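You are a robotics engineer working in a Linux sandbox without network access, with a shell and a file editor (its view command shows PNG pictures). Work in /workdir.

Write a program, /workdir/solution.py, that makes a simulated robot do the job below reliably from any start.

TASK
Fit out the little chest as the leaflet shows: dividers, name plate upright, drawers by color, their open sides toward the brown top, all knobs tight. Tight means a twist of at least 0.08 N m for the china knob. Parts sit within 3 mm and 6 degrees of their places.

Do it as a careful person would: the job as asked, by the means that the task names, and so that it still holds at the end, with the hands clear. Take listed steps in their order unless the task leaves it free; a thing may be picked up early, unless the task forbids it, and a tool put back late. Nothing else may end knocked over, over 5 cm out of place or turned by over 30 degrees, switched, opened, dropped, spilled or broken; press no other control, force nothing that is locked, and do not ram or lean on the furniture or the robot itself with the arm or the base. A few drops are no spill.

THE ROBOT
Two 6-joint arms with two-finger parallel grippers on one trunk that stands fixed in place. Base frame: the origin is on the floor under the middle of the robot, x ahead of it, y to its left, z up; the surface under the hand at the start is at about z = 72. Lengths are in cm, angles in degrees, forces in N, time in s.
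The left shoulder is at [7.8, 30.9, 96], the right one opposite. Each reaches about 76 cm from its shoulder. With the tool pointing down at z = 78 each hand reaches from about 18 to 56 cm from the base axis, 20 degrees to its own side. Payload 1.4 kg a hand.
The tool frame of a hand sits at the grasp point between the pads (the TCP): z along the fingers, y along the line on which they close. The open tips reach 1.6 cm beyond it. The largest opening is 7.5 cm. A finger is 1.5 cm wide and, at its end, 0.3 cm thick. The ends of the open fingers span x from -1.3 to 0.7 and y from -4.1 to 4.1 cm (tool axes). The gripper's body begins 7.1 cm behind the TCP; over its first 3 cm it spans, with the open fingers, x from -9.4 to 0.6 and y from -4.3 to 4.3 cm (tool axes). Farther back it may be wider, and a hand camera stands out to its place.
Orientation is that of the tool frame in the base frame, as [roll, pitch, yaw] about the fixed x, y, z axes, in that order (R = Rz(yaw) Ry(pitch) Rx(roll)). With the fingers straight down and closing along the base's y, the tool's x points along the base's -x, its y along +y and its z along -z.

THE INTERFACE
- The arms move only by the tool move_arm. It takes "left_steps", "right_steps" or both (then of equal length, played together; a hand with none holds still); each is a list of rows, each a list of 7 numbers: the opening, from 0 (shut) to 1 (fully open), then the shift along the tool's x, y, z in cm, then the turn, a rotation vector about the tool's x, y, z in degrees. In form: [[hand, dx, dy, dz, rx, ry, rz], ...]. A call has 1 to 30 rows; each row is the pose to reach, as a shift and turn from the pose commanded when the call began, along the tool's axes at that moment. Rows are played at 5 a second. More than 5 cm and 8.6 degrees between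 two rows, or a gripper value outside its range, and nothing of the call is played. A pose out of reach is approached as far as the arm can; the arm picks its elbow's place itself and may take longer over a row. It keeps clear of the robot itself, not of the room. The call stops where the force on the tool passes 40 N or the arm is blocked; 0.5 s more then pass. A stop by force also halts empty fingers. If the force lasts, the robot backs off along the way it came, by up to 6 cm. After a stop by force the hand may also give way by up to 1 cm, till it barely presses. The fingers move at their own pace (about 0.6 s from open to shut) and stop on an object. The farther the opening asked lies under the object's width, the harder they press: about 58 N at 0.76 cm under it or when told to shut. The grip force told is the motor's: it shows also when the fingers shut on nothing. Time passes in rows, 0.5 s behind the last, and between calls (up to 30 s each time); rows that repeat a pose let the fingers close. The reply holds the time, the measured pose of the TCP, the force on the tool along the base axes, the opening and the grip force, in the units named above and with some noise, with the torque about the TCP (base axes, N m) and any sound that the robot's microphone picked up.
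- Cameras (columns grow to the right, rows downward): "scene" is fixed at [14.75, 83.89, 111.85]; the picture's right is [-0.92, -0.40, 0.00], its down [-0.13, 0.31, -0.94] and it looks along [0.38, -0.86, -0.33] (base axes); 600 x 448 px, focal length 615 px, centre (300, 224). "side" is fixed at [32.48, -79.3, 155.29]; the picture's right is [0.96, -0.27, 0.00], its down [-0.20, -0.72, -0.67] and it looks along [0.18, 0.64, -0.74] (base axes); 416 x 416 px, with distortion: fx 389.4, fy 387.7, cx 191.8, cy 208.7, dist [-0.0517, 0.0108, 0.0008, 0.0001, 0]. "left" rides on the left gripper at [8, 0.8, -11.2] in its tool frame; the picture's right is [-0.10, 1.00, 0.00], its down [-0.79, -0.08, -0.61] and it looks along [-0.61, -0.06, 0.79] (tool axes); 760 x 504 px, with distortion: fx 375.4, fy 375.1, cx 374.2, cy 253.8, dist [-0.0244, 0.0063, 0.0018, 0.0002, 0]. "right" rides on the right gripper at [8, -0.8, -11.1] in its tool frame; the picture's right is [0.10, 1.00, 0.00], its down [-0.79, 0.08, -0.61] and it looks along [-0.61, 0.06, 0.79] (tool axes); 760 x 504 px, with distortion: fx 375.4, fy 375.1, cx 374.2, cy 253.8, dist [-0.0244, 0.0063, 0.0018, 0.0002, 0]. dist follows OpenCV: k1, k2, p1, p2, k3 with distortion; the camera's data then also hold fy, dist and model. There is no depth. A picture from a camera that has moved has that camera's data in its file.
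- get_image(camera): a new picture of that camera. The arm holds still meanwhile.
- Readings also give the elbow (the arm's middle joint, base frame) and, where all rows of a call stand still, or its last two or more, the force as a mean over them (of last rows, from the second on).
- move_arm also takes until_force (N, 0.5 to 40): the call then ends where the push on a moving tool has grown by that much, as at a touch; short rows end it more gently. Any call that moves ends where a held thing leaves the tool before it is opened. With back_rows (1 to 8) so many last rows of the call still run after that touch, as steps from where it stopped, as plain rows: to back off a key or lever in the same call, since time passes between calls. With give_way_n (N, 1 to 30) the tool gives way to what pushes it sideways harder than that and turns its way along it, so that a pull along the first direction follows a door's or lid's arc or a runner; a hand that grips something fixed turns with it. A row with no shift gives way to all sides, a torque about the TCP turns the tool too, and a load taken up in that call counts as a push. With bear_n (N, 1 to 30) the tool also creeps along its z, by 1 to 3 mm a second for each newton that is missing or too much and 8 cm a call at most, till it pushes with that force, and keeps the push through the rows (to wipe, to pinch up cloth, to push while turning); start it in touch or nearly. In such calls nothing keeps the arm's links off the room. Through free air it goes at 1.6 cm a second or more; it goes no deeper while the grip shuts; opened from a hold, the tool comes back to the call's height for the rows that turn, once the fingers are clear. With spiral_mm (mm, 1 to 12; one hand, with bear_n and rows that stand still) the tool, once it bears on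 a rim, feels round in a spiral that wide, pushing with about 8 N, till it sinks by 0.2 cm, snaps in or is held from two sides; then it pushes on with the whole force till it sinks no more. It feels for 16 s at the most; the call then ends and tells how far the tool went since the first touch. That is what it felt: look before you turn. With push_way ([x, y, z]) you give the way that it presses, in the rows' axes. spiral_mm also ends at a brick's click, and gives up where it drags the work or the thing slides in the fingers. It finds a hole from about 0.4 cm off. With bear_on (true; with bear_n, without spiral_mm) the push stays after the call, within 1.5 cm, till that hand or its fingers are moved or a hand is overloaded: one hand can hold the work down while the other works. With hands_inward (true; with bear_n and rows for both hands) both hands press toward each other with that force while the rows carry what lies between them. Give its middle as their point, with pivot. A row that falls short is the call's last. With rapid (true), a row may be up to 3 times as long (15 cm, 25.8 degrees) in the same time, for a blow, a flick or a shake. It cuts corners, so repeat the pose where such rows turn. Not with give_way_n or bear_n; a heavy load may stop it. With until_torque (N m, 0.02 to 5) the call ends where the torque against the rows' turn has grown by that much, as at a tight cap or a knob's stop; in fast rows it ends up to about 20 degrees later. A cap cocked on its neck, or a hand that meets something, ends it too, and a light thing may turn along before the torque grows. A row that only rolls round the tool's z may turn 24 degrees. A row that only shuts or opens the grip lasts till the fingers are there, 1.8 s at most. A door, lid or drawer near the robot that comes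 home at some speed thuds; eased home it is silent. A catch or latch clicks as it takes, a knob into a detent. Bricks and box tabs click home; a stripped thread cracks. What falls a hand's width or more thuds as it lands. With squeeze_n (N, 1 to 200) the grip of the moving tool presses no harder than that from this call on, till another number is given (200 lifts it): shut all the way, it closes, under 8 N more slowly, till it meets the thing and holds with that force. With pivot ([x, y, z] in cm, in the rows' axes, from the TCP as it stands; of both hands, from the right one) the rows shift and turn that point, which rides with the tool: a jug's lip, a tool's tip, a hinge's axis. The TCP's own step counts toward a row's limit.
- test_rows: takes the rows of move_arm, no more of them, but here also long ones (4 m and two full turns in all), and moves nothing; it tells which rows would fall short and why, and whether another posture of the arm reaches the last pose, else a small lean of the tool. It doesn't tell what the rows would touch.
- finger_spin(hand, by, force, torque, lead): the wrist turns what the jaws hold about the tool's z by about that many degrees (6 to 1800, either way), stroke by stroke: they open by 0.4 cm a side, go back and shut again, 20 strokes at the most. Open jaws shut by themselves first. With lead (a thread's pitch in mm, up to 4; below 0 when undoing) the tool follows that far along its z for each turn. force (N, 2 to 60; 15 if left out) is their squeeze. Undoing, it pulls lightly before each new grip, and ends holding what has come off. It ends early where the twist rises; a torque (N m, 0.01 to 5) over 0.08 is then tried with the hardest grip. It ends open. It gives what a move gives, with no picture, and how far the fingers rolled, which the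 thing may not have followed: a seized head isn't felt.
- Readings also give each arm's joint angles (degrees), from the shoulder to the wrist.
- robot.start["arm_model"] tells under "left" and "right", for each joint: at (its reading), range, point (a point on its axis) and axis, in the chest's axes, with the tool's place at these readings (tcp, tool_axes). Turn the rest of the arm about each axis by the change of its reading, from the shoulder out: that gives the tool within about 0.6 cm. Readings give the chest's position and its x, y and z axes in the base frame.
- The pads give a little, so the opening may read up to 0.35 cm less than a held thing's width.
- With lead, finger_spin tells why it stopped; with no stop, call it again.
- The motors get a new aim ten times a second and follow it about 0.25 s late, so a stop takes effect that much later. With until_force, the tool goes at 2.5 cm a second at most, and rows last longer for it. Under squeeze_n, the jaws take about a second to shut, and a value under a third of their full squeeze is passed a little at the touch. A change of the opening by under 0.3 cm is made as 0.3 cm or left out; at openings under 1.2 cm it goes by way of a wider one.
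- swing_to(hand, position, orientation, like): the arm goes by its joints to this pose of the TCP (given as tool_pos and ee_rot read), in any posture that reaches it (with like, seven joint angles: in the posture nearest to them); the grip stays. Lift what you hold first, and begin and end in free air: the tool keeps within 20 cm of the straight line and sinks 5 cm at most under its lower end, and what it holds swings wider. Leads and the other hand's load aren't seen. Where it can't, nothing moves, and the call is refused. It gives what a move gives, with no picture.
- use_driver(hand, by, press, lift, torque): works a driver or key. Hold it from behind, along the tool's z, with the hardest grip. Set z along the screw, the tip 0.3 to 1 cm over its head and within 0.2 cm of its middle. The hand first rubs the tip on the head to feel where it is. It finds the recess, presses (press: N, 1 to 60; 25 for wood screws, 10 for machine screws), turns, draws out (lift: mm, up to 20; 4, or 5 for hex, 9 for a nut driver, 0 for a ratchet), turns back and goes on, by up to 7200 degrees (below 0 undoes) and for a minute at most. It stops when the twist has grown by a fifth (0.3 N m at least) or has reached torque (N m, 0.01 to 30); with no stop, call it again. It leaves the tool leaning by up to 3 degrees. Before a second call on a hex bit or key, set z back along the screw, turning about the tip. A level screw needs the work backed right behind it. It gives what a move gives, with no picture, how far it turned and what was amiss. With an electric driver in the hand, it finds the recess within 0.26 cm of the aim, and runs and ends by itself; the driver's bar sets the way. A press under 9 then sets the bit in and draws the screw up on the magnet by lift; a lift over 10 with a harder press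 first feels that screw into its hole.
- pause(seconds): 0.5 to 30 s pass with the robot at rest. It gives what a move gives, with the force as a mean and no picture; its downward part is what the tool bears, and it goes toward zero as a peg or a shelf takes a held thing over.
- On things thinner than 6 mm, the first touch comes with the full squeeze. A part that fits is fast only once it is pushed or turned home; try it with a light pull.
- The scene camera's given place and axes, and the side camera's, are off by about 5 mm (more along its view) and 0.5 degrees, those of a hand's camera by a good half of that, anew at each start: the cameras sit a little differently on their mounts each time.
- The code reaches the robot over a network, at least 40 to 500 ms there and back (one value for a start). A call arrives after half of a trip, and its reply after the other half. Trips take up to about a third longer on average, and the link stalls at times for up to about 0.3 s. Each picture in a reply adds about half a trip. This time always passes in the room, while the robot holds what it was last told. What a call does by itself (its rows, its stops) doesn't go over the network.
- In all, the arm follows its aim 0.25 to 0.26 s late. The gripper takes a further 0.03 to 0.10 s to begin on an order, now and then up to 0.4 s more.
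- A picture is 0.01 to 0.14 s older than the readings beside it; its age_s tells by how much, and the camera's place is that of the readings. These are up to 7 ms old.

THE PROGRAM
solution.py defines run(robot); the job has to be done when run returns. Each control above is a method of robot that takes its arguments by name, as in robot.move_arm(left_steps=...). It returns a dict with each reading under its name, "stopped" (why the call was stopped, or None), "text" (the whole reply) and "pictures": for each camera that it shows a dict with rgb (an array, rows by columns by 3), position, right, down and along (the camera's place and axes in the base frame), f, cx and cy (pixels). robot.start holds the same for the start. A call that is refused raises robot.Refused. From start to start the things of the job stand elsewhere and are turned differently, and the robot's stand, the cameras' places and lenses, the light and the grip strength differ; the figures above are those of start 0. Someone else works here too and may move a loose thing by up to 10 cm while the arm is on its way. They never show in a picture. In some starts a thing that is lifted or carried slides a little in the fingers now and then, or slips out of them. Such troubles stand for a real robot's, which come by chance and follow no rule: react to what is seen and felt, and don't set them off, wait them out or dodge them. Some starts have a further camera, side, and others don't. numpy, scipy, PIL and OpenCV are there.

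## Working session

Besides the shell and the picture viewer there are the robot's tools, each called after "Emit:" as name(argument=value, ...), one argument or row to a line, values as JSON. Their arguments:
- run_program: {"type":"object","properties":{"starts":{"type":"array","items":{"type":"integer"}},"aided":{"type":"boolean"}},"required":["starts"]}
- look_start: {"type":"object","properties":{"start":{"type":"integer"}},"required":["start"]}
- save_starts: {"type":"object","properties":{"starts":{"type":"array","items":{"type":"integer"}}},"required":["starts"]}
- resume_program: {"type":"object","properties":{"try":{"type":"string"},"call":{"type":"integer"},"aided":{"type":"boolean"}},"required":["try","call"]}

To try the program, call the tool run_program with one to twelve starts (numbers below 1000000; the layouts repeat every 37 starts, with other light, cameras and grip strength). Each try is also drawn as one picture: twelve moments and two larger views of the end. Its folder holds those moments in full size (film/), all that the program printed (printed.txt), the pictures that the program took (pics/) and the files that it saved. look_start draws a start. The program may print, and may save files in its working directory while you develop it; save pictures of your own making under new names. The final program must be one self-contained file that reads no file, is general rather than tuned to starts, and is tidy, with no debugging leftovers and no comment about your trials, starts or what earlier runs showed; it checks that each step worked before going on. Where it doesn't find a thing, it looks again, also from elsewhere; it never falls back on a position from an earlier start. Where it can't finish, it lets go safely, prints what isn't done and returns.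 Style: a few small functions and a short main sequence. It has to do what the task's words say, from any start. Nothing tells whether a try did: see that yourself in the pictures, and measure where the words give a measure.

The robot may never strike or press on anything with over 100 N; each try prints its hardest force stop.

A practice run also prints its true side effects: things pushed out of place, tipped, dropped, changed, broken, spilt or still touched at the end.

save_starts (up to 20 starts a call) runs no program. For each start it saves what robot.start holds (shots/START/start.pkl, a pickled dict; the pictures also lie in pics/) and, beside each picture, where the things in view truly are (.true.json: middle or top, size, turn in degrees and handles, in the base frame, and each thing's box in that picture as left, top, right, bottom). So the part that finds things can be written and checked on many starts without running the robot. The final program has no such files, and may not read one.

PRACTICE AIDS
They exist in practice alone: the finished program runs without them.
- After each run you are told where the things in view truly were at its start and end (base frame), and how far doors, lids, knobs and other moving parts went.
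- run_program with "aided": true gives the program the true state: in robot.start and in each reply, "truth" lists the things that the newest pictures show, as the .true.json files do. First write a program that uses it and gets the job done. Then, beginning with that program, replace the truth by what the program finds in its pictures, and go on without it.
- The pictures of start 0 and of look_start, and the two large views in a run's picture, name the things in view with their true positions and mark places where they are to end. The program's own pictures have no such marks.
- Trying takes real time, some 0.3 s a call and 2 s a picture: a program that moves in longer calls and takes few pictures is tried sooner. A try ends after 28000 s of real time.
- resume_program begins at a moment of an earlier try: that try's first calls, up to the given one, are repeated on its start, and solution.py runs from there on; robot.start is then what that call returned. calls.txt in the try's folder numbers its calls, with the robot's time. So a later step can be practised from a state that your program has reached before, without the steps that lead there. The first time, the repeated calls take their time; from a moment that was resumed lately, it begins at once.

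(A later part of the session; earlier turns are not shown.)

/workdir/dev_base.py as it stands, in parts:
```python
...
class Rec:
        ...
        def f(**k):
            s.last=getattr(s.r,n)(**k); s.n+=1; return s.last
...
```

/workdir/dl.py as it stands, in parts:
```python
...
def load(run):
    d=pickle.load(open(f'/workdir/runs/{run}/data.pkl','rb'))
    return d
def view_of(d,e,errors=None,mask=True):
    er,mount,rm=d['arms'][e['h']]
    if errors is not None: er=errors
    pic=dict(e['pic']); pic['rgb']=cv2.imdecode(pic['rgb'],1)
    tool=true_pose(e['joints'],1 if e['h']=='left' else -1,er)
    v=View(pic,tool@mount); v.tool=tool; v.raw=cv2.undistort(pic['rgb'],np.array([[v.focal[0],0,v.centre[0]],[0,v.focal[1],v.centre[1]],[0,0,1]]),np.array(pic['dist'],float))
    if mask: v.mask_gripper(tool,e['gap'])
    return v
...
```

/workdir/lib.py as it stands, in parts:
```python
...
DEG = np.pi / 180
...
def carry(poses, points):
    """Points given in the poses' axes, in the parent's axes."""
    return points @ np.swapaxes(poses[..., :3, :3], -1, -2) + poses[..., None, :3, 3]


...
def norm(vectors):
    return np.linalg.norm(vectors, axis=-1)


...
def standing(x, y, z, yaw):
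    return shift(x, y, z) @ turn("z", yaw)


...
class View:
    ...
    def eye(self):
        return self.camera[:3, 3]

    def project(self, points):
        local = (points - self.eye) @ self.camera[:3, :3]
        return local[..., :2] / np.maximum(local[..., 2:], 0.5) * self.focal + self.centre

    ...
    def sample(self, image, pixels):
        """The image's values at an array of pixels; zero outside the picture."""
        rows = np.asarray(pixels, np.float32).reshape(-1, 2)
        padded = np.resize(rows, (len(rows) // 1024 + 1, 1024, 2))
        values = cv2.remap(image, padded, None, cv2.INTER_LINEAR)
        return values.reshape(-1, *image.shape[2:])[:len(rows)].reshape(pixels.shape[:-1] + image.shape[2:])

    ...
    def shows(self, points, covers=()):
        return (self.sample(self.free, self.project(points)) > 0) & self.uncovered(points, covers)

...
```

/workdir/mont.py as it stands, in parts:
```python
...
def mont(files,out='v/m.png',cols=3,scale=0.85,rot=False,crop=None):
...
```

Emit:
run_program(
  starts=[37,38,41,43,49,51,57,63,65,66,69,72],
  aided=true,
)

```text
start 37: the program ran to its end; ended at 125 s after 72 calls; force stops 0; side effects: none; picture: runs/029_start37/film.png
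truly, at the start (base frame, cm): little chest frame middle [52.5, -4.6, 74.9], turned 28.0 degrees; long divider middle [62.7, -36.5, 75.1], turned -90.0 degrees; short divider middle [53.0, -40.0, 75.1], turned 0.0 degrees; short divider middle [53.0, -45.3, 75.1], turned 0.0 degrees; name plate middle [51.8, -52.8, 72.5], turned 156.0 degrees; red mini drawer middle [47.7, 18.7, 76.0], turned -32.0 degrees; yellow mini drawer middle [64.5, 25.9, 76.0], turned -84.0 degrees; green mini drawer middle [41.9, 38.4, 75.6], turned -151.0 degrees; pink mini drawer middle [63.6, 17.0, 76.0], turned -122.0 degrees; teal mini drawer middle [53.7, 28.5, 76.0], turned 85.0 degrees; grey mini drawer middle [34.1, 23.5, 75.1], turned -169.0 degrees; china knob middle [54.6, -23.1, 73.2], turned -81.0 degrees; china knob middle [56.5, -33.8, 74.1], turned 0.0 degrees; china knob middle [50.0, -24.7, 73.2], turned 148.0 degrees; china knob middle [49.5, -33.8, 74.1], turned 0.0 degrees; china knob middle [44.8, -25.6, 74.1], turned 166.0 degrees
truly, at the end (base frame, cm): little chest frame middle [52.5, -4.6, 74.9], turned 28.0 degrees; long divider middle [62.7, -36.5, 75.1], turned -90.0 degrees; short divider middle [53.0, -40.0, 75.1], turned 0.0 degrees; short divider middle [53.0, -45.3, 75.1], turned 0.0 degrees; name plate middle [51.8, -52.8, 72.5], turned 156.0 degrees; red mini drawer middle [47.7, 18.7, 76.0], turned -32.0 degrees; yellow mini drawer middle [64.5, 25.9, 76.0], turned -84.0 degrees; green mini drawer middle [41.9, 38.4, 75.6], turned -151.0 degrees; pink mini drawer middle [63.6, 17.0, 76.0], turned -122.0 degrees; teal mini drawer middle [53.7, 28.5, 76.0], turned 85.0 degrees; grey mini drawer middle [34.1, 23.5, 75.1], turned -169.0 degrees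; china knob middle [54.6, -23.1, 73.2], turned -81.0 degrees; china knob middle [56.5, -33.8, 74.1], turned 0.0 degrees; china knob middle [50.0, -24.7, 73.2], turned 148.0 degrees; china knob middle [49.5, -33.8, 74.1], turned 0.0 degrees; china knob middle [44.8, -25.6, 74.1], turned 166.0 degrees
14 [0.15 0.07 0.07 0.1  0.07 0.1  0.07 0.09 0.16 0.06 0.09 0.05 0.13 0.08]
calls 72

start 38: the program ran to its end; ended at 119 s after 72 calls; force stops 0; side effects: none; picture: runs/029_start38/film.png
truly, at the start (base frame, cm): little chest frame middle [38.6, 11.4, 74.9], turned -90.0 degrees; long divider middle [52.5, -22.3, 75.1], turned -87.0 degrees; short divider middle [43.0, -26.2, 75.1], turned 3.0 degrees; short divider middle [43.2, -31.5, 75.1], turned 3.0 degrees; name plate middle [25.6, -30.1, 73.0], turned 47.0 degrees; red mini drawer middle [40.1, 33.7, 76.0], turned -87.0 degrees; yellow mini drawer middle [48.9, 51.9, 75.7], turned -134.0 degrees; green mini drawer middle [26.2, 40.8, 76.0], turned -125.0 degrees; pink mini drawer middle [48.3, 30.5, 76.0], turned -120.0 degrees; teal mini drawer middle [40.5, 43.6, 76.0], turned 98.0 degrees; grey mini drawer middle [32.3, 31.5, 76.0], turned -2.0 degrees; china knob middle [45.3, -7.8, 73.2], turned -99.0 degrees; china knob middle [46.2, -19.9, 74.1], turned 3.0 degrees; china knob middle [45.8, -4.6, 73.2], turned -169.0 degrees; china knob middle [37.0, -23.5, 74.1], turned 109.0 degrees; china knob middle [35.3, -4.1, 73.2], turned 3.0 degrees
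truly, at the end (base frame, cm): little chest frame middle [38.6, 11.4, 74.9], turned -90.0 degrees; long divider middle [52.5, -22.3, 75.1], turned -87.0 degrees; short divider middle [43.0, -26.2, 75.1], turned 3.0 degrees; short divider middle [43.2, -31.5, 75.1], turned 3.0 degrees; name plate middle [25.6, -30.1, 73.0], turned 47.0 degrees; red mini drawer middle [40.1, 33.7, 76.0], turned -87.0 degrees; yellow mini drawer middle [48.9, 51.9, 75.7], turned -134.0 degrees; green mini drawer middle [26.2, 40.8, 76.0], turned -125.0 degrees; pink mini drawer middle [48.3, 30.5, 76.0], turned -120.0 degrees; teal mini drawer middle [40.5, 43.6, 76.0], turned 98.0 degrees; grey mini drawer middle [32.3, 31.5, 76.0], turned -2.0 degrees; china knob middle [45.3, -7.8, 73.2], turned -99.0 degrees; china knob middle [46.2, -19.9, 74.1], turned 3.0 degrees; china knob middle [45.8, -4.6, 73.2], turned -169.0 degrees; china knob middle [37.0, -23.5, 74.1], turned 109.0 degrees; china knob middle [35.3, -4.1, 73.2], turned 3.0 degrees
14 [0.25 0.14 0.04 0.12 0.36 0.09 0.14 0.08 0.1  0.09 0.15 0.16 0.05 0.1 ]
calls 72

start 41: the program ran to its end; ended at 105 s after 71 calls; force stops 0; side effects: none; picture: runs/029_start41/film.png
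truly, at the start (base frame, cm): little chest frame middle [43.6, 17.9, 74.9], turned 94.0 degrees; long divider middle [47.7, -16.3, 75.1], turned -87.0 degrees; short divider middle [38.2, -20.4, 75.1], turned 3.0 degrees; short divider middle [38.6, -25.7, 75.1], turned 3.0 degrees; name plate middle [24.0, -22.5, 73.4], turned 97.0 degrees; red mini drawer middle [35.4, 39.0, 76.0], turned -87.0 degrees; yellow mini drawer middle [43.4, 58.4, 75.6], turned -127.0 degrees; green mini drawer middle [21.9, 47.2, 76.0], turned -106.0 degrees; pink mini drawer middle [44.4, 39.4, 76.0], turned -87.0 degrees; teal mini drawer middle [32.3, 46.7, 76.0], turned 51.0 degrees; grey mini drawer middle [29.5, 27.3, 74.4], turned 36.0 degrees; china knob middle [39.4, -4.5, 73.0], turned -157.0 degrees; china knob middle [41.4, -14.0, 74.1], turned 3.0 degrees; china knob middle [37.6, 0.3, 73.2], turned -135.0 degrees; china knob middle [32.9, -14.2, 74.1], turned -173.0 degrees; china knob middle [25.7, 6.6, 73.2], turned -147.0 degrees
truly, at the end (base frame, cm): little chest frame middle [43.6, 17.9, 74.9], turned 94.0 degrees; long divider middle [47.7, -16.3, 75.1], turned -87.0 degrees; short divider middle [38.2, -20.4, 75.1], turned 3.0 degrees; short divider middle [38.6, -25.7, 75.1], turned 3.0 degrees; name plate middle [24.0, -22.5, 73.4], turned 97.0 degrees; red mini drawer middle [35.4, 39.0, 76.0], turned -87.0 degrees; yellow mini drawer middle [43.4, 58.4, 75.6], turned -127.0 degrees; green mini drawer middle [21.9, 47.2, 76.0], turned -106.0 degrees; pink mini drawer middle [44.4, 39.4, 76.0], turned -87.0 degrees; teal mini drawer middle [32.3, 46.7, 76.0], turned 51.0 degrees; grey mini drawer middle [29.5, 27.3, 74.4], turned 36.0 degrees; china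 knob middle [39.4, -4.5, 73.0], turned -157.0 degrees; china knob middle [41.4, -14.0, 74.1], turned 3.0 degrees; china knob middle [37.6, 0.3, 73.2], turned -135.0 degrees; china knob middle [32.9, -14.2, 74.1], turned -173.0 degrees; china knob middle [25.7, 6.6, 73.2], turned -147.0 degrees
14 [0.32 0.12 0.06 0.03 0.08 0.06 0.24 0.1  0.07 0.18 0.06 0.17 0.06 0.13]
calls 71

start 43: the program ran to its end; ended at 121 s after 71 calls; force stops 0; side effects: none; picture: runs/029_start43/film.png
truly, at the start (base frame, cm): little chest frame middle [53.6, 4.9, 74.9], turned 84.0 degrees; long divider middle [67.7, -27.4, 75.1], turned -92.0 degrees; short divider middle [57.9, -30.6, 75.1], turned -2.0 degrees; short divider middle [57.8, -35.9, 75.1], turned -2.0 degrees; name plate middle [48.9, -38.3, 73.3], turned 97.0 degrees; red mini drawer middle [57.8, 29.8, 76.0], turned -95.0 degrees; yellow mini drawer middle [69.2, 39.3, 76.0], turned -137.0 degrees; green mini drawer middle [46.4, 36.6, 76.0], turned 170.0 degrees; pink mini drawer middle [66.0, 21.8, 75.8], turned -102.0 degrees; teal mini drawer middle [54.9, 38.6, 76.0], turned 75.0 degrees; grey mini drawer middle [39.1, 20.7, 75.1], turned 69.0 degrees; china knob middle [61.0, -9.3, 73.2], turned 103.0 degrees; china knob middle [61.3, -21.8, 74.1], turned 107.0 degrees; china knob middle [55.1, -9.2, 73.2], turned -80.0 degrees; china knob middle [51.3, -26.7, 74.1], turned -109.0 degrees; china knob middle [38.9, -13.3, 73.2], turned -32.0 degrees
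truly, at the end (base frame, cm): little chest frame middle [53.6, 4.9, 74.9], turned 84.0 degrees; long divider middle [67.7, -27.4, 75.1], turned -92.0 degrees; short divider middle [57.9, -30.6, 75.1], turned -2.0 degrees; short divider middle [57.8, -35.9, 75.1], turned -2.0 degrees; name plate middle [48.9, -38.3, 73.3], turned 97.0 degrees; red mini drawer middle [57.8, 29.8, 76.0], turned -95.0 degrees; yellow mini drawer middle [69.2, 39.3, 76.0], turned -137.0 degrees; green mini drawer middle [46.4, 36.6, 76.0], turned 170.0 degrees; pink mini drawer middle [66.0, 21.8, 75.8], turned -102.0 degrees; teal mini drawer middle [54.9, 38.6, 76.0], turned 75.0 degrees; grey mini drawer middle [39.1, 20.7, 75.1], turned 69.0 degrees; china knob middle [61.0, -9.3, 73.2], turned 103.0 degrees; china knob middle [61.3, -21.8, 74.1], turned 107.0 degrees; china knob middle [55.1, -9.2, 73.2], turned -80.0 degrees; china knob middle [51.3, -26.7, 74.1], turned -109.0 degrees; china knob middle [38.9, -13.3, 73.2], turned -32.0 degrees
14 [0.21 0.13 0.18 0.12 0.13 0.28 0.18 0.06 0.13 0.09 0.04 0.06 0.14 0.12]
calls 71

start 49: the program ran to its end; ended at 118 s after 71 calls; force stops 0; side effects: none; picture: runs/029_start49/film.png
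truly, at the start (base frame, cm): little chest frame middle [36.2, 15.3, 74.9], turned 29.0 degrees; long divider middle [47.7, -16.5, 75.1], turned -90.0 degrees; short divider middle [38.0, -20.0, 75.1], turned 0.0 degrees; short divider middle [38.0, -25.3, 75.1], turned 0.0 degrees; name plate middle [31.3, -34.1, 72.5], turned -29.0 degrees; red mini drawer middle [35.3, 38.0, 76.0], turned -97.0 degrees; yellow mini drawer middle [48.7, 59.0, 74.4], turned 171.0 degrees; green mini drawer middle [26.3, 57.8, 75.6], turned 66.0 degrees; pink mini drawer middle [46.6, 34.4, 76.0], turned -170.0 degrees; teal mini drawer middle [36.6, 47.9, 76.0], turned 83.0 degrees; grey mini drawer middle [20.4, 44.9, 75.7], turned 123.0 degrees; china knob middle [40.2, -1.3, 73.2], turned -31.0 degrees; china knob middle [41.5, -13.8, 74.1], turned 0.0 degrees; china knob middle [31.3, -9.6, 74.1], turned 176.0 degrees; china knob middle [34.5, -13.8, 74.1], turned 0.0 degrees; china knob middle [20.8, -2.5, 73.2], turned 66.0 degrees
truly, at the end (base frame, cm): little chest frame middle [36.2, 15.3, 74.9], turned 29.0 degrees; long divider middle [47.7, -16.5, 75.1], turned -90.0 degrees; short divider middle [38.0, -20.0, 75.1], turned 0.0 degrees; short divider middle [38.0, -25.3, 75.1], turned 0.0 degrees; name plate middle [31.3, -34.1, 72.5], turned -29.0 degrees; red mini drawer middle [35.3, 38.0, 76.0], turned -97.0 degrees; yellow mini drawer middle [48.7, 59.0, 74.4], turned 171.0 degrees; green mini drawer middle [26.3, 57.8, 75.6], turned 66.0 degrees; pink mini drawer middle [46.6, 34.4, 76.0], turned -170.0 degrees; teal mini drawer middle [36.6, 47.9, 76.0], turned 83.0 degrees; grey mini drawer middle [20.4, 44.9, 75.7], turned 123.0 degrees; china knob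 middle [40.2, -1.3, 73.2], turned -31.0 degrees; china knob middle [41.5, -13.8, 74.1], turned 0.0 degrees; china knob middle [31.3, -9.6, 74.1], turned 176.0 degrees; china knob middle [34.5, -13.8, 74.1], turned 0.0 degrees; china knob middle [20.8, -2.5, 73.2], turned 66.0 degrees
14 [0.28 0.25 0.1  0.17 0.11 0.2  0.21 0.03 0.08 0.13 0.1  0.05 0.14 0.1 ]
calls 71

start 51: the program ran to its end; ended at 113 s after 71 calls; force stops 0; side effects: none; picture: runs/029_start51/film.png
truly, at the start (base frame, cm): little chest frame middle [47.9, 15.0, 74.9], turned -18.0 degrees; long divider middle [58.2, -17.8, 75.1], turned -91.0 degrees; short divider middle [48.5, -21.2, 75.1], turned -1.0 degrees; short divider middle [48.4, -26.5, 75.1], turned -1.0 degrees; name plate middle [41.9, -35.6, 72.5], turned -104.0 degrees; red mini drawer middle [46.5, 38.5, 76.0], turned -90.0 degrees; yellow mini drawer middle [53.3, 51.5, 76.0], turned -85.0 degrees; green mini drawer middle [39.8, 58.1, 75.1], turned 159.0 degrees; pink mini drawer middle [57.6, 27.3, 74.4], turned 17.0 degrees; teal mini drawer middle [46.5, 48.5, 76.0], turned 90.0 degrees; grey mini drawer middle [36.4, 42.1, 76.0], turned 9.0 degrees; china knob middle [50.5, -3.0, 73.2], turned -2.0 degrees; china knob middle [51.2, -12.3, 74.1], turned -140.0 degrees; china knob middle [42.6, -2.6, 73.2], turned -144.0 degrees; china knob middle [45.6, -13.4, 74.1], turned -154.0 degrees; china knob middle [37.6, -2.7, 73.2], turned 104.0 degrees
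truly, at the end (base frame, cm): little chest frame middle [47.9, 15.0, 74.9], turned -18.0 degrees; long divider middle [58.2, -17.8, 75.1], turned -91.0 degrees; short divider middle [48.5, -21.2, 75.1], turned -1.0 degrees; short divider middle [48.4, -26.5, 75.1], turned -1.0 degrees; name plate middle [41.9, -35.6, 72.5], turned -104.0 degrees; red mini drawer middle [46.5, 38.5, 76.0], turned -90.0 degrees; yellow mini drawer middle [53.3, 51.5, 76.0], turned -85.0 degrees; green mini drawer middle [39.8, 58.1, 75.1], turned 159.0 degrees; pink mini drawer middle [57.6, 27.3, 74.4], turned 17.0 degrees; teal mini drawer middle [46.5, 48.5, 76.0], turned 90.0 degrees; grey mini drawer middle [36.4, 42.1, 76.0], turned 9.0 degrees; china knob middle [50.5, -3.0, 73.2], turned -2.0 degrees; china knob middle [51.2, -12.3, 74.1], turned -140.0 degrees; china knob middle [42.6, -2.6, 73.2], turned -144.0 degrees; china knob middle [45.6, -13.4, 74.1], turned -154.0 degrees; china knob middle [37.6, -2.7, 73.2], turned 104.0 degrees
14 [0.35 0.11 0.05 0.04 0.27 0.11 0.04 0.14 0.1  0.08 0.12 0.28 0.12 0.27]
calls 71

start 57: the program ran to its end; ended at 102 s after 71 calls; force stops 0; side effects: none; picture: runs/029_start57/film.png
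truly, at the start (base frame, cm): little chest frame middle [51.7, 3.0, 74.9], turned -24.0 degrees; long divider middle [67.7, -26.5, 75.1], turned -90.0 degrees; short divider middle [58.0, -30.0, 75.1], turned 0.0 degrees; short divider middle [58.0, -35.3, 75.1], turned 0.0 degrees; name plate middle [42.0, -30.7, 73.3], turned -49.0 degrees; red mini drawer middle [57.5, 29.6, 76.0], turned -85.0 degrees; yellow mini drawer middle [67.4, 39.6, 76.0], turned -80.0 degrees; green mini drawer middle [42.7, 38.0, 76.0], turned 167.0 degrees; pink mini drawer middle [69.5, 26.5, 76.0], turned -116.0 degrees; teal mini drawer middle [57.7, 38.8, 76.0], turned -20.0 degrees; grey mini drawer middle [44.7, 22.7, 76.0], turned 170.0 degrees; china knob middle [61.5, -18.3, 74.1], turned 0.0 degrees; china knob middle [59.2, -24.2, 74.1], turned 44.0 degrees; china knob middle [49.0, -17.6, 74.1], turned -88.0 degrees; china knob middle [52.8, -22.6, 74.1], turned -24.0 degrees; china knob middle [39.1, -16.1, 73.2], turned 114.0 degrees
truly, at the end (base frame, cm): little chest frame middle [51.7, 3.0, 74.9], turned -24.0 degrees; long divider middle [67.7, -26.5, 75.1], turned -90.0 degrees; short divider middle [58.0, -30.0, 75.1], turned 0.0 degrees; short divider middle [58.0, -35.3, 75.1], turned 0.0 degrees; name plate middle [42.0, -30.7, 73.3], turned -49.0 degrees; red mini drawer middle [57.5, 29.6, 76.0], turned -85.0 degrees; yellow mini drawer middle [67.4, 39.6, 76.0], turned -80.0 degrees; green mini drawer middle [42.7, 38.0, 76.0], turned 167.0 degrees; pink mini drawer middle [69.5, 26.5, 76.0], turned -116.0 degrees; teal mini drawer middle [57.7, 38.8, 76.0], turned -20.0 degrees; grey mini drawer middle [44.7, 22.7, 76.0], turned 170.0 degrees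; china knob middle [61.5, -18.3, 74.1], turned 0.0 degrees; china knob middle [59.2, -24.2, 74.1], turned 44.0 degrees; china knob middle [49.0, -17.6, 74.1], turned -88.0 degrees; china knob middle [52.8, -22.6, 74.1], turned -24.0 degrees; china knob middle [39.1, -16.1, 73.2], turned 114.0 degrees
14 [0.14 0.36 0.11 0.18 0.12 0.17 0.09 0.06 0.21 0.19 0.17 0.05 0.17 0.16]
calls 71

start 63: the program ran to its end; ended at 112 s after 71 calls; force stops 0; side effects: none; picture: runs/029_start63/film.png
truly, at the start (base frame, cm): little chest frame middle [33.4, 7.1, 74.9], turned 6.0 degrees; long divider middle [47.7, -21.5, 75.1], turned -90.0 degrees; short divider middle [38.0, -25.0, 75.1], turned 0.0 degrees; short divider middle [38.0, -30.3, 75.1], turned 0.0 degrees; name plate middle [22.0, -36.2, 72.5], turned -160.0 degrees; red mini drawer middle [32.5, 35.0, 76.0], turned -92.0 degrees; yellow mini drawer middle [43.5, 42.3, 76.0], turned -152.0 degrees; green mini drawer middle [19.2, 43.1, 76.0], turned 152.0 degrees; pink mini drawer middle [37.9, 23.9, 75.1], turned 124.0 degrees; teal mini drawer middle [32.7, 43.2, 76.0], turned -71.0 degrees; grey mini drawer middle [28.6, 23.4, 75.1], turned -115.0 degrees; china knob middle [39.8, -7.3, 73.2], turned -22.0 degrees; china knob middle [41.5, -18.8, 74.1], turned 0.0 degrees; china knob middle [32.6, -5.2, 73.2], turned -15.0 degrees; china knob middle [34.5, -18.8, 74.1], turned 0.0 degrees; china knob middle [23.7, -4.0, 73.1], turned 56.0 degrees
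truly, at the end (base frame, cm): little chest frame middle [33.4, 7.1, 74.9], turned 6.0 degrees; long divider middle [47.7, -21.5, 75.1], turned -90.0 degrees; short divider middle [38.0, -25.0, 75.1], turned 0.0 degrees; short divider middle [38.0, -30.3, 75.1], turned 0.0 degrees; name plate middle [22.0, -36.2, 72.5], turned -160.0 degrees; red mini drawer middle [32.5, 35.0, 76.0], turned -92.0 degrees; yellow mini drawer middle [43.5, 42.3, 76.0], turned -152.0 degrees; green mini drawer middle [19.2, 43.1, 76.0], turned 152.0 degrees; pink mini drawer middle [37.9, 23.9, 75.1], turned 124.0 degrees; teal mini drawer middle [32.7, 43.2, 76.0], turned -71.0 degrees; grey mini drawer middle [28.6, 23.4, 75.1], turned -115.0 degrees; china knob middle [39.8, -7.3, 73.2], turned -22.0 degrees; china knob middle [41.5, -18.8, 74.1], turned 0.0 degrees; china knob middle [32.6, -5.2, 73.2], turned -15.0 degrees; china knob middle [34.5, -18.8, 74.1], turned 0.0 degrees; china knob middle [23.7, -4.0, 73.1], turned 56.0 degrees
14 [0.23 0.07 0.07 0.08 0.05 0.09 0.09 0.09 0.13 0.17 0.12 0.12 0.14 0.18]
calls 71

start 65: the program ran to its end; ended at 98 s after 71 calls; force stops 0; side effects: none; picture: runs/029_start65/film.png
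truly, at the start (base frame, cm): little chest frame middle [47.6, 4.3, 74.9], turned -80.0 degrees; long divider middle [57.7, -26.5, 75.1], turned -90.0 degrees; short divider middle [48.0, -30.0, 75.1], turned 0.0 degrees; short divider middle [48.0, -35.3, 75.1], turned 0.0 degrees; name plate middle [41.0, -46.9, 72.5], turned -6.0 degrees; red mini drawer middle [46.5, 28.5, 76.0], turned -90.0 degrees; yellow mini drawer middle [54.3, 41.0, 76.0], turned 156.0 degrees; green mini drawer middle [31.1, 44.4, 75.7], turned 102.0 degrees; pink mini drawer middle [49.8, 18.6, 74.4], turned 4.0 degrees; teal mini drawer middle [46.5, 38.5, 76.0], turned 90.0 degrees; grey mini drawer middle [30.8, 32.1, 75.7], turned -160.0 degrees; china knob middle [51.5, -18.3, 74.1], turned 0.0 degrees; china knob middle [51.5, -23.8, 74.1], turned 0.0 degrees; china knob middle [51.1, -14.0, 73.2], turned 34.0 degrees; china knob middle [42.6, -24.2, 74.1], turned -37.0 degrees; china knob middle [39.8, -19.5, 74.1], turned 83.0 degrees
truly, at the end (base frame, cm): little chest frame middle [47.6, 4.3, 74.9], turned -80.0 degrees; long divider middle [57.7, -26.5, 75.1], turned -90.0 degrees; short divider middle [48.0, -30.0, 75.1], turned 0.0 degrees; short divider middle [48.0, -35.3, 75.1], turned 0.0 degrees; name plate middle [41.0, -46.9, 72.5], turned -6.0 degrees; red mini drawer middle [46.5, 28.5, 76.0], turned -90.0 degrees; yellow mini drawer middle [54.3, 41.0, 76.0], turned 156.0 degrees; green mini drawer middle [31.1, 44.4, 75.7], turned 102.0 degrees; pink mini drawer middle [49.8, 18.6, 74.4], turned 4.0 degrees; teal mini drawer middle [46.5, 38.5, 76.0], turned 90.0 degrees; grey mini drawer middle [30.8, 32.1, 75.7], turned -160.0 degrees; china knob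 middle [51.5, -18.3, 74.1], turned 0.0 degrees; china knob middle [51.5, -23.8, 74.1], turned 0.0 degrees; china knob middle [51.1, -14.0, 73.2], turned 34.0 degrees; china knob middle [42.6, -24.2, 74.1], turned -37.0 degrees; china knob middle [39.8, -19.5, 74.1], turned 83.0 degrees
13 [0.1  0.16 0.79 0.08 0.16 0.16 0.12 0.07 0.1  0.09 0.07 0.04 0.1 ]
calls 71

start 66: the program ran to its end; ended at 115 s after 71 calls; force stops 0; side effects: none; picture: runs/029_start66/film.png
truly, at the start (base frame, cm): little chest frame middle [43.6, 2.2, 74.9], turned -151.0 degrees; long divider middle [52.7, -26.5, 75.1], turned -90.0 degrees; short divider middle [43.0, -30.0, 75.1], turned 0.0 degrees; short divider middle [43.0, -35.3, 75.1], turned 0.0 degrees; name plate middle [36.2, -41.9, 72.5], turned -59.0 degrees; red mini drawer middle [44.6, 29.3, 76.0], turned 128.0 degrees; yellow mini drawer middle [48.3, 41.1, 76.0], turned 113.0 degrees; green mini drawer middle [29.6, 42.2, 75.7], turned -4.0 degrees; pink mini drawer middle [55.9, 19.9, 75.1], turned -20.0 degrees; teal mini drawer middle [40.1, 37.6, 76.0], turned 113.0 degrees; grey mini drawer middle [33.3, 23.8, 76.0], turned 130.0 degrees; china knob middle [46.5, -18.3, 74.1], turned 0.0 degrees; china knob middle [46.5, -23.8, 74.1], turned 0.0 degrees; china knob middle [39.2, -19.7, 74.1], turned 168.0 degrees; china knob middle [39.5, -23.8, 74.1], turned 0.0 degrees; china knob middle [25.5, -8.1, 73.2], turned 23.0 degrees
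truly, at the end (base frame, cm): little chest frame middle [43.6, 2.2, 74.9], turned -151.0 degrees; long divider middle [52.7, -26.5, 75.1], turned -90.0 degrees; short divider middle [43.0, -30.0, 75.1], turned 0.0 degrees; short divider middle [43.0, -35.3, 75.1], turned 0.0 degrees; name plate middle [36.2, -41.9, 72.5], turned -59.0 degrees; red mini drawer middle [44.6, 29.3, 76.0], turned 128.0 degrees; yellow mini drawer middle [48.3, 41.1, 76.0], turned 113.0 degrees; green mini drawer middle [29.6, 42.2, 75.7], turned -4.0 degrees; pink mini drawer middle [55.9, 19.9, 75.1], turned -20.0 degrees; teal mini drawer middle [40.1, 37.6, 76.0], turned 113.0 degrees; grey mini drawer middle [33.3, 23.8, 76.0], turned 130.0 degrees; china knob middle [46.5, -18.3, 74.1], turned 0.0 degrees; china knob middle [46.5, -23.8, 74.1], turned 0.0 degrees; china knob middle [39.2, -19.7, 74.1], turned 168.0 degrees; china knob middle [39.5, -23.8, 74.1], turned 0.0 degrees; china knob middle [25.5, -8.1, 73.2], turned 23.0 degrees
14 [0.3  0.08 0.2  0.06 0.12 0.15 0.18 0.24 0.18 0.23 0.06 0.17 0.08 0.18]
calls 71

start 69: the program ran to its end; ended at 115 s after 71 calls; force stops 0; side effects: none; picture: runs/029_start69/film.png
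truly, at the start (base frame, cm): little chest frame middle [45.9, 3.1, 74.9], turned 172.0 degrees; long divider middle [57.7, -26.5, 75.1], turned -90.0 degrees; short divider middle [48.0, -30.0, 75.1], turned 0.0 degrees; short divider middle [48.0, -35.3, 75.1], turned 0.0 degrees; name plate middle [33.0, -38.5, 73.2], turned -120.0 degrees; red mini drawer middle [49.8, 28.3, 76.0], turned -147.0 degrees; yellow mini drawer middle [57.3, 38.6, 76.0], turned 89.0 degrees; green mini drawer middle [29.6, 38.8, 74.4], turned 70.0 degrees; pink mini drawer middle [60.6, 20.2, 75.6], turned 51.0 degrees; teal mini drawer middle [48.3, 38.8, 76.0], turned 89.0 degrees; grey mini drawer middle [36.9, 21.3, 75.7], turned 63.0 degrees; china knob middle [51.5, -18.3, 74.1], turned 0.0 degrees; china knob middle [51.5, -23.8, 74.1], turned 0.0 degrees; china knob middle [47.1, -14.3, 73.0], turned 129.0 degrees; china knob middle [44.5, -23.8, 74.1], turned 0.0 degrees; china knob middle [30.8, -21.1, 73.2], turned 44.0 degrees
truly, at the end (base frame, cm): little chest frame middle [45.9, 3.1, 74.9], turned 172.0 degrees; long divider middle [57.7, -26.5, 75.1], turned -90.0 degrees; short divider middle [48.0, -30.0, 75.1], turned 0.0 degrees; short divider middle [48.0, -35.3, 75.1], turned 0.0 degrees; name plate middle [33.0, -38.5, 73.2], turned -120.0 degrees; red mini drawer middle [49.8, 28.3, 76.0], turned -147.0 degrees; yellow mini drawer middle [57.3, 38.6, 76.0], turned 89.0 degrees; green mini drawer middle [29.6, 38.8, 74.4], turned 70.0 degrees; pink mini drawer middle [60.6, 20.2, 75.6], turned 51.0 degrees; teal mini drawer middle [48.3, 38.8, 76.0], turned 89.0 degrees; grey mini drawer middle [36.9, 21.3, 75.7], turned 63.0 degrees; china knob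 middle [51.5, -18.3, 74.1], turned 0.0 degrees; china knob middle [51.5, -23.8, 74.1], turned 0.0 degrees; china knob middle [47.1, -14.3, 73.0], turned 129.0 degrees; china knob middle [44.5, -23.8, 74.1], turned 0.0 degrees; china knob middle [30.8, -21.1, 73.2], turned 44.0 degrees
14 [0.22 0.13 0.19 0.11 0.08 0.13 0.08 0.08 0.12 0.07 0.06 0.1  0.1  0.17]
calls 71

start 72: the program ran to its end; ended at 119 s after 70 calls; force stops 0; side effects: none; picture: runs/029_start72/film.png
truly, at the start (base frame, cm): little chest frame middle [55.2, 7.9, 74.9], turned 142.0 degrees; long divider middle [62.8, -23.4, 75.1], turned -92.0 degrees; short divider middle [53.0, -26.6, 75.1], turned -2.0 degrees; short divider middle [52.8, -31.9, 75.1], turned -2.0 degrees; name plate middle [41.8, -35.1, 73.1], turned 73.0 degrees; red mini drawer middle [52.6, 33.5, 76.0], turned -86.0 degrees; yellow mini drawer middle [59.7, 55.6, 74.4], turned -146.0 degrees; green mini drawer middle [44.9, 41.5, 76.0], turned -78.0 degrees; pink mini drawer middle [61.9, 37.2, 76.0], turned -20.0 degrees; teal mini drawer middle [52.0, 43.5, 76.0], turned 94.0 degrees; grey mini drawer middle [35.1, 38.6, 75.5], turned 114.0 degrees; china knob middle [55.2, -13.8, 74.1], turned 132.0 degrees; china knob middle [56.7, -23.0, 74.1], turned 52.0 degrees; china knob middle [48.4, -8.2, 73.2], turned 150.0 degrees; china knob middle [49.7, -20.3, 74.1], turned -2.0 degrees; china knob middle [36.4, -0.3, 73.2], turned 80.0 degrees
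truly, at the end (base frame, cm): little chest frame middle [55.2, 7.9, 74.9], turned 142.0 degrees; long divider middle [62.8, -23.4, 75.1], turned -92.0 degrees; short divider middle [53.0, -26.6, 75.1], turned -2.0 degrees; short divider middle [52.8, -31.9, 75.1], turned -2.0 degrees; name plate middle [41.8, -35.1, 73.1], turned 73.0 degrees; red mini drawer middle [52.6, 33.5, 76.0], turned -86.0 degrees; yellow mini drawer middle [59.7, 55.6, 74.4], turned -146.0 degrees; green mini drawer middle [44.9, 41.5, 76.0], turned -78.0 degrees; pink mini drawer middle [61.9, 37.2, 76.0], turned -20.0 degrees; teal mini drawer middle [52.0, 43.5, 76.0], turned 94.0 degrees; grey mini drawer middle [35.1, 38.6, 75.5], turned 114.0 degrees; china knob middle [55.2, -13.8, 74.1], turned 132.0 degrees; china knob middle [56.7, -23.0, 74.1], turned 52.0 degrees; china knob middle [48.4, -8.2, 73.2], turned 150.0 degrees; china knob middle [49.7, -20.3, 74.1], turned -2.0 degrees; china knob middle [36.4, -0.3, 73.2], turned 80.0 degrees
14 [0.25 0.08 0.15 0.18 0.08 0.03 0.17 0.31 0.11 0.17 0.2  0.13 0.17 0.13]
calls 70
```

```bash
ls /workdir/runs | tail -13
```

```text
028_start26
029_start37
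029_start38
029_start41
029_start43
029_start49
029_start51
029_start57
029_start63
029_start65
029_start66
029_start69
029_start72
```

```bash
cd /workdir && cat mont.py && cat >> dl.py <<'EOF'
STARTS=[37,38,41,43,49,51,57,63,65,66,69,72]
def dataset(s,run='029'):
    d=load(f'{run}_start{s}')
    V=[view_of(d,e) for e in d['log'] if e['masked']]
    return d,V
EOF
cat > o1.py <<'EOF'
from dl import *
from mont import mont
X,Y=np.meshgrid(np.arange(80,10,-.4),np.arange(70,-62,-.4),indexing='ij')
ims=[]
for s in STARTS:
    d,V=dataset(s); P=np.stack([X,Y,0*X+72.5],-1)
    C=[]
    for v in V:
        px=v.project(P); c=v.sample(v.rgb,px); ok=(v.sample(v.free,px)>0)&(norm((P-v.eye)[...,:2])<1.3*(v.eye[2]-72))
        c[~ok]=np.nan; C.append(c)
    m=np.nan_to_num(np.nanmedian(C,0)).astype(np.uint8)
    im=np.ascontiguousarray(m[:,:,::-1]); cv2.putText(im,str(s),(4,16),0,.6,(0,255,255),2); ims.append(im)
mont(ims,cols=3,scale=1.4)
EOF
python -W ignore o1.py
```

```text
import sys,cv2,numpy as np
def mont(files,out='v/m.png',cols=3,scale=0.85,rot=False,crop=None):
    ims=[]
    for f in files:
        im=cv2.imread(f) if isinstance(f,str) else f
        if crop: im=im[crop[1]:crop[3],crop[0]:crop[2]]
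        if rot: im=im[::-1,::-1]
        im=cv2.resize(im,None,fx=scale,fy=scale,interpolation=cv2.INTER_CUBIC if scale>1 else cv2.INTER_AREA)
        if isinstance(f,str): cv2.putText(im,f.split('/')[-1][:-4],(4,16),0,0.55,(0,255,255),1,cv2.LINE_AA)
        ims.append(im)
    h=max(i.shape[0] for i in ims); w=max(i.shape[1] for i in ims)
    cols=min(cols,len(ims)); rows=-(-len(ims)//cols)
    M=np.zeros((rows*h,cols*w,3),np.uint8)
    for k,i in enumerate(ims): M[k//cols*h:k//cols*h+i.shape[0],k%cols*w:k%cols*w+i.shape[1]]=i
    cv2.imwrite('/workdir/'+out,M)
if __name__=='__main__':
    mont(sys.argv[3:],cols=int(sys.argv[1]),scale=float(sys.argv[2]))
```

View /workdir/v/m.png

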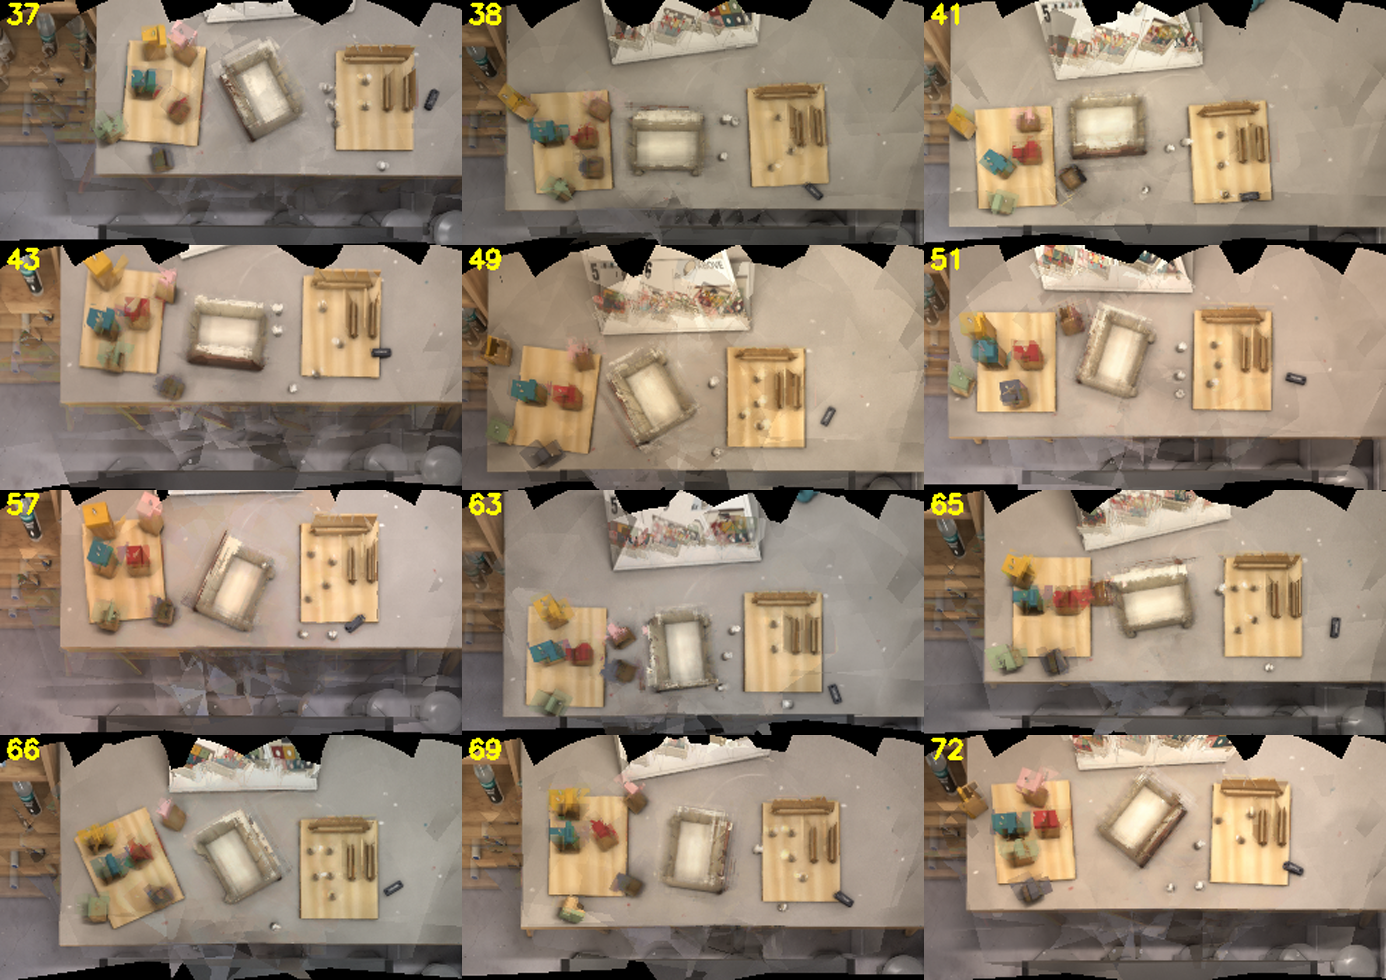

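```bash
cd /workdir && cat > o2.py <<'EOF'
from dl import *
import collections
R=collections.defaultdict(list); W=[]
def feat(c): 
    l=np.log(c+8); return np.stack([l.mean(-1),l[...,0]-l[...,1],(l[...,0]+l[...,1])/2-l[...,2]],-1)
for s in STARTS:
    d,V=dataset(s); E=[e for e in d['log'] if e['masked']]
    ref={}
    for h in ('left','right'):
        px=np.vstack([v.rgb[::4,::4][v.free[::4,::4]>0] for v,e in zip(V,E) if e['h']==h]); f=feat(px); 
        m=np.median(f,0)
        for _ in range(6): m=f[norm((f-m)/[.3,.05,.08])<1].mean(0)
        ref[h]=m
    W.append(np.r_[ref['left'],ref['right']])
    for t in d['truth']:
        if t['tilt']>20: continue
        n=t['name'].split()[0]; top=t['foot_top_z'][1]; p=standing(*t['centre'][:2],0,t['yaw']*DEG)
        if 'drawer' in t['name']: P=np.array([[x,y,t['centre'][2]+2.1] for x in (-1.5,1.5) for y in (-1.3,1.3)])
        elif n=='name': P=np.array([[x,y,t['centre'][2]+.5] for x in (-1.5,1.5) for y in (-.6,.6)])
        elif n=='china': P=np.array([[x,y,top-.4] for x in (-.5,.5) for y in (-.5,.5)])
        elif n=='long': P=np.array([[x,0,top-1.5] for x in (-6,-1,1,6)])
        elif n=='short': P=np.array([[x,0,top-1.5] for x in (-3,-1,1,3)]); 
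        else: continue
        P=carry(p,P)
        for v,e in zip(V,E):
            if v.shows(P).all() and norm((P[0]-v.eye)[:2])<28: R[n].append(np.median(feat(v.sample(v.rgb,v.project(P))),0)-ref[e['h']])
        if n=='long':
            P=carry(p,np.array([[x,-22,72.9] for x in (-3,-1,1,3)]))
            for v,e in zip(V,E):
                if v.shows(P).all(): R['board'].append(np.median(feat(v.sample(v.rgb,v.project(P))),0)-ref[e['h']])
print(np.array(W))
for n,a in R.items():
    a=np.array(a); print('%-7s'%n,len(a),np.median(a,0),np.percentile(a,3,axis=0),np.percentile(a,97,axis=0))
EOF
python o2.py
```

```text
[[5.2  0.06 0.11 5.05 0.06 0.09]
 [4.97 0.07 0.17 4.97 0.06 0.15]
 [5.21 0.08 0.17 5.09 0.08 0.17]
 [5.1  0.1  0.14 5.14 0.09 0.13]
 [4.96 0.14 0.25 5.2  0.1  0.19]
 [5.19 0.1  0.17 5.17 0.12 0.18]
 [5.14 0.16 0.22 5.21 0.08 0.09]
 [5.08 0.07 0.11 5.06 0.04 0.07]
 [5.21 0.1  0.18 5.11 0.08 0.15]
 [5.05 0.09 0.15 5.07 0.02 0.08]
 [5.14 0.1  0.18 5.07 0.09 0.13]
 [5.19 0.13 0.22 5.24 0.1  0.15]]
long    17 [-0.39  0.2   0.42] [-0.57  0.18  0.39] [-0.32  0.23  0.5 ]
board   85 [0.13 0.09 0.25] [-0.05  0.    0.19] [0.24 0.1  0.27]
short   64 [-0.45  0.2   0.43] [-0.73  0.1   0.25] [0.01 0.25 0.52]
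name    33 [-0.66 -0.03 -0.12] [-0.97 -0.05 -0.14] [-0.22 -0.   -0.04]
red     38 [-0.59  0.78  0.38] [-0.87  0.76  0.36] [-0.49  0.82  0.41]
yellow  12 [-0.24  0.19  0.87] [-0.57  0.18  0.86] [-0.15  0.23  0.92]
green   24 [-0.14 -0.12  0.09] [-0.44 -0.13  0.07] [-0.   -0.12  0.12]
teal    25 [-0.47 -0.48 -0.38] [-0.72 -0.49 -0.39] [-0.33 -0.47 -0.37]
grey    36 [-0.51 -0.03 -0.13] [-0.77 -0.04 -0.15] [-0.35 -0.03 -0.12]
china   230 [ 0.35 -0.04 -0.05] [ 0.09 -0.1  -0.16] [ 0.46 -0.01 -0.  ]
pink    20 [0.16 0.19 0.05] [-0.23  0.11  0.01] [0.25 0.22 0.09]
```

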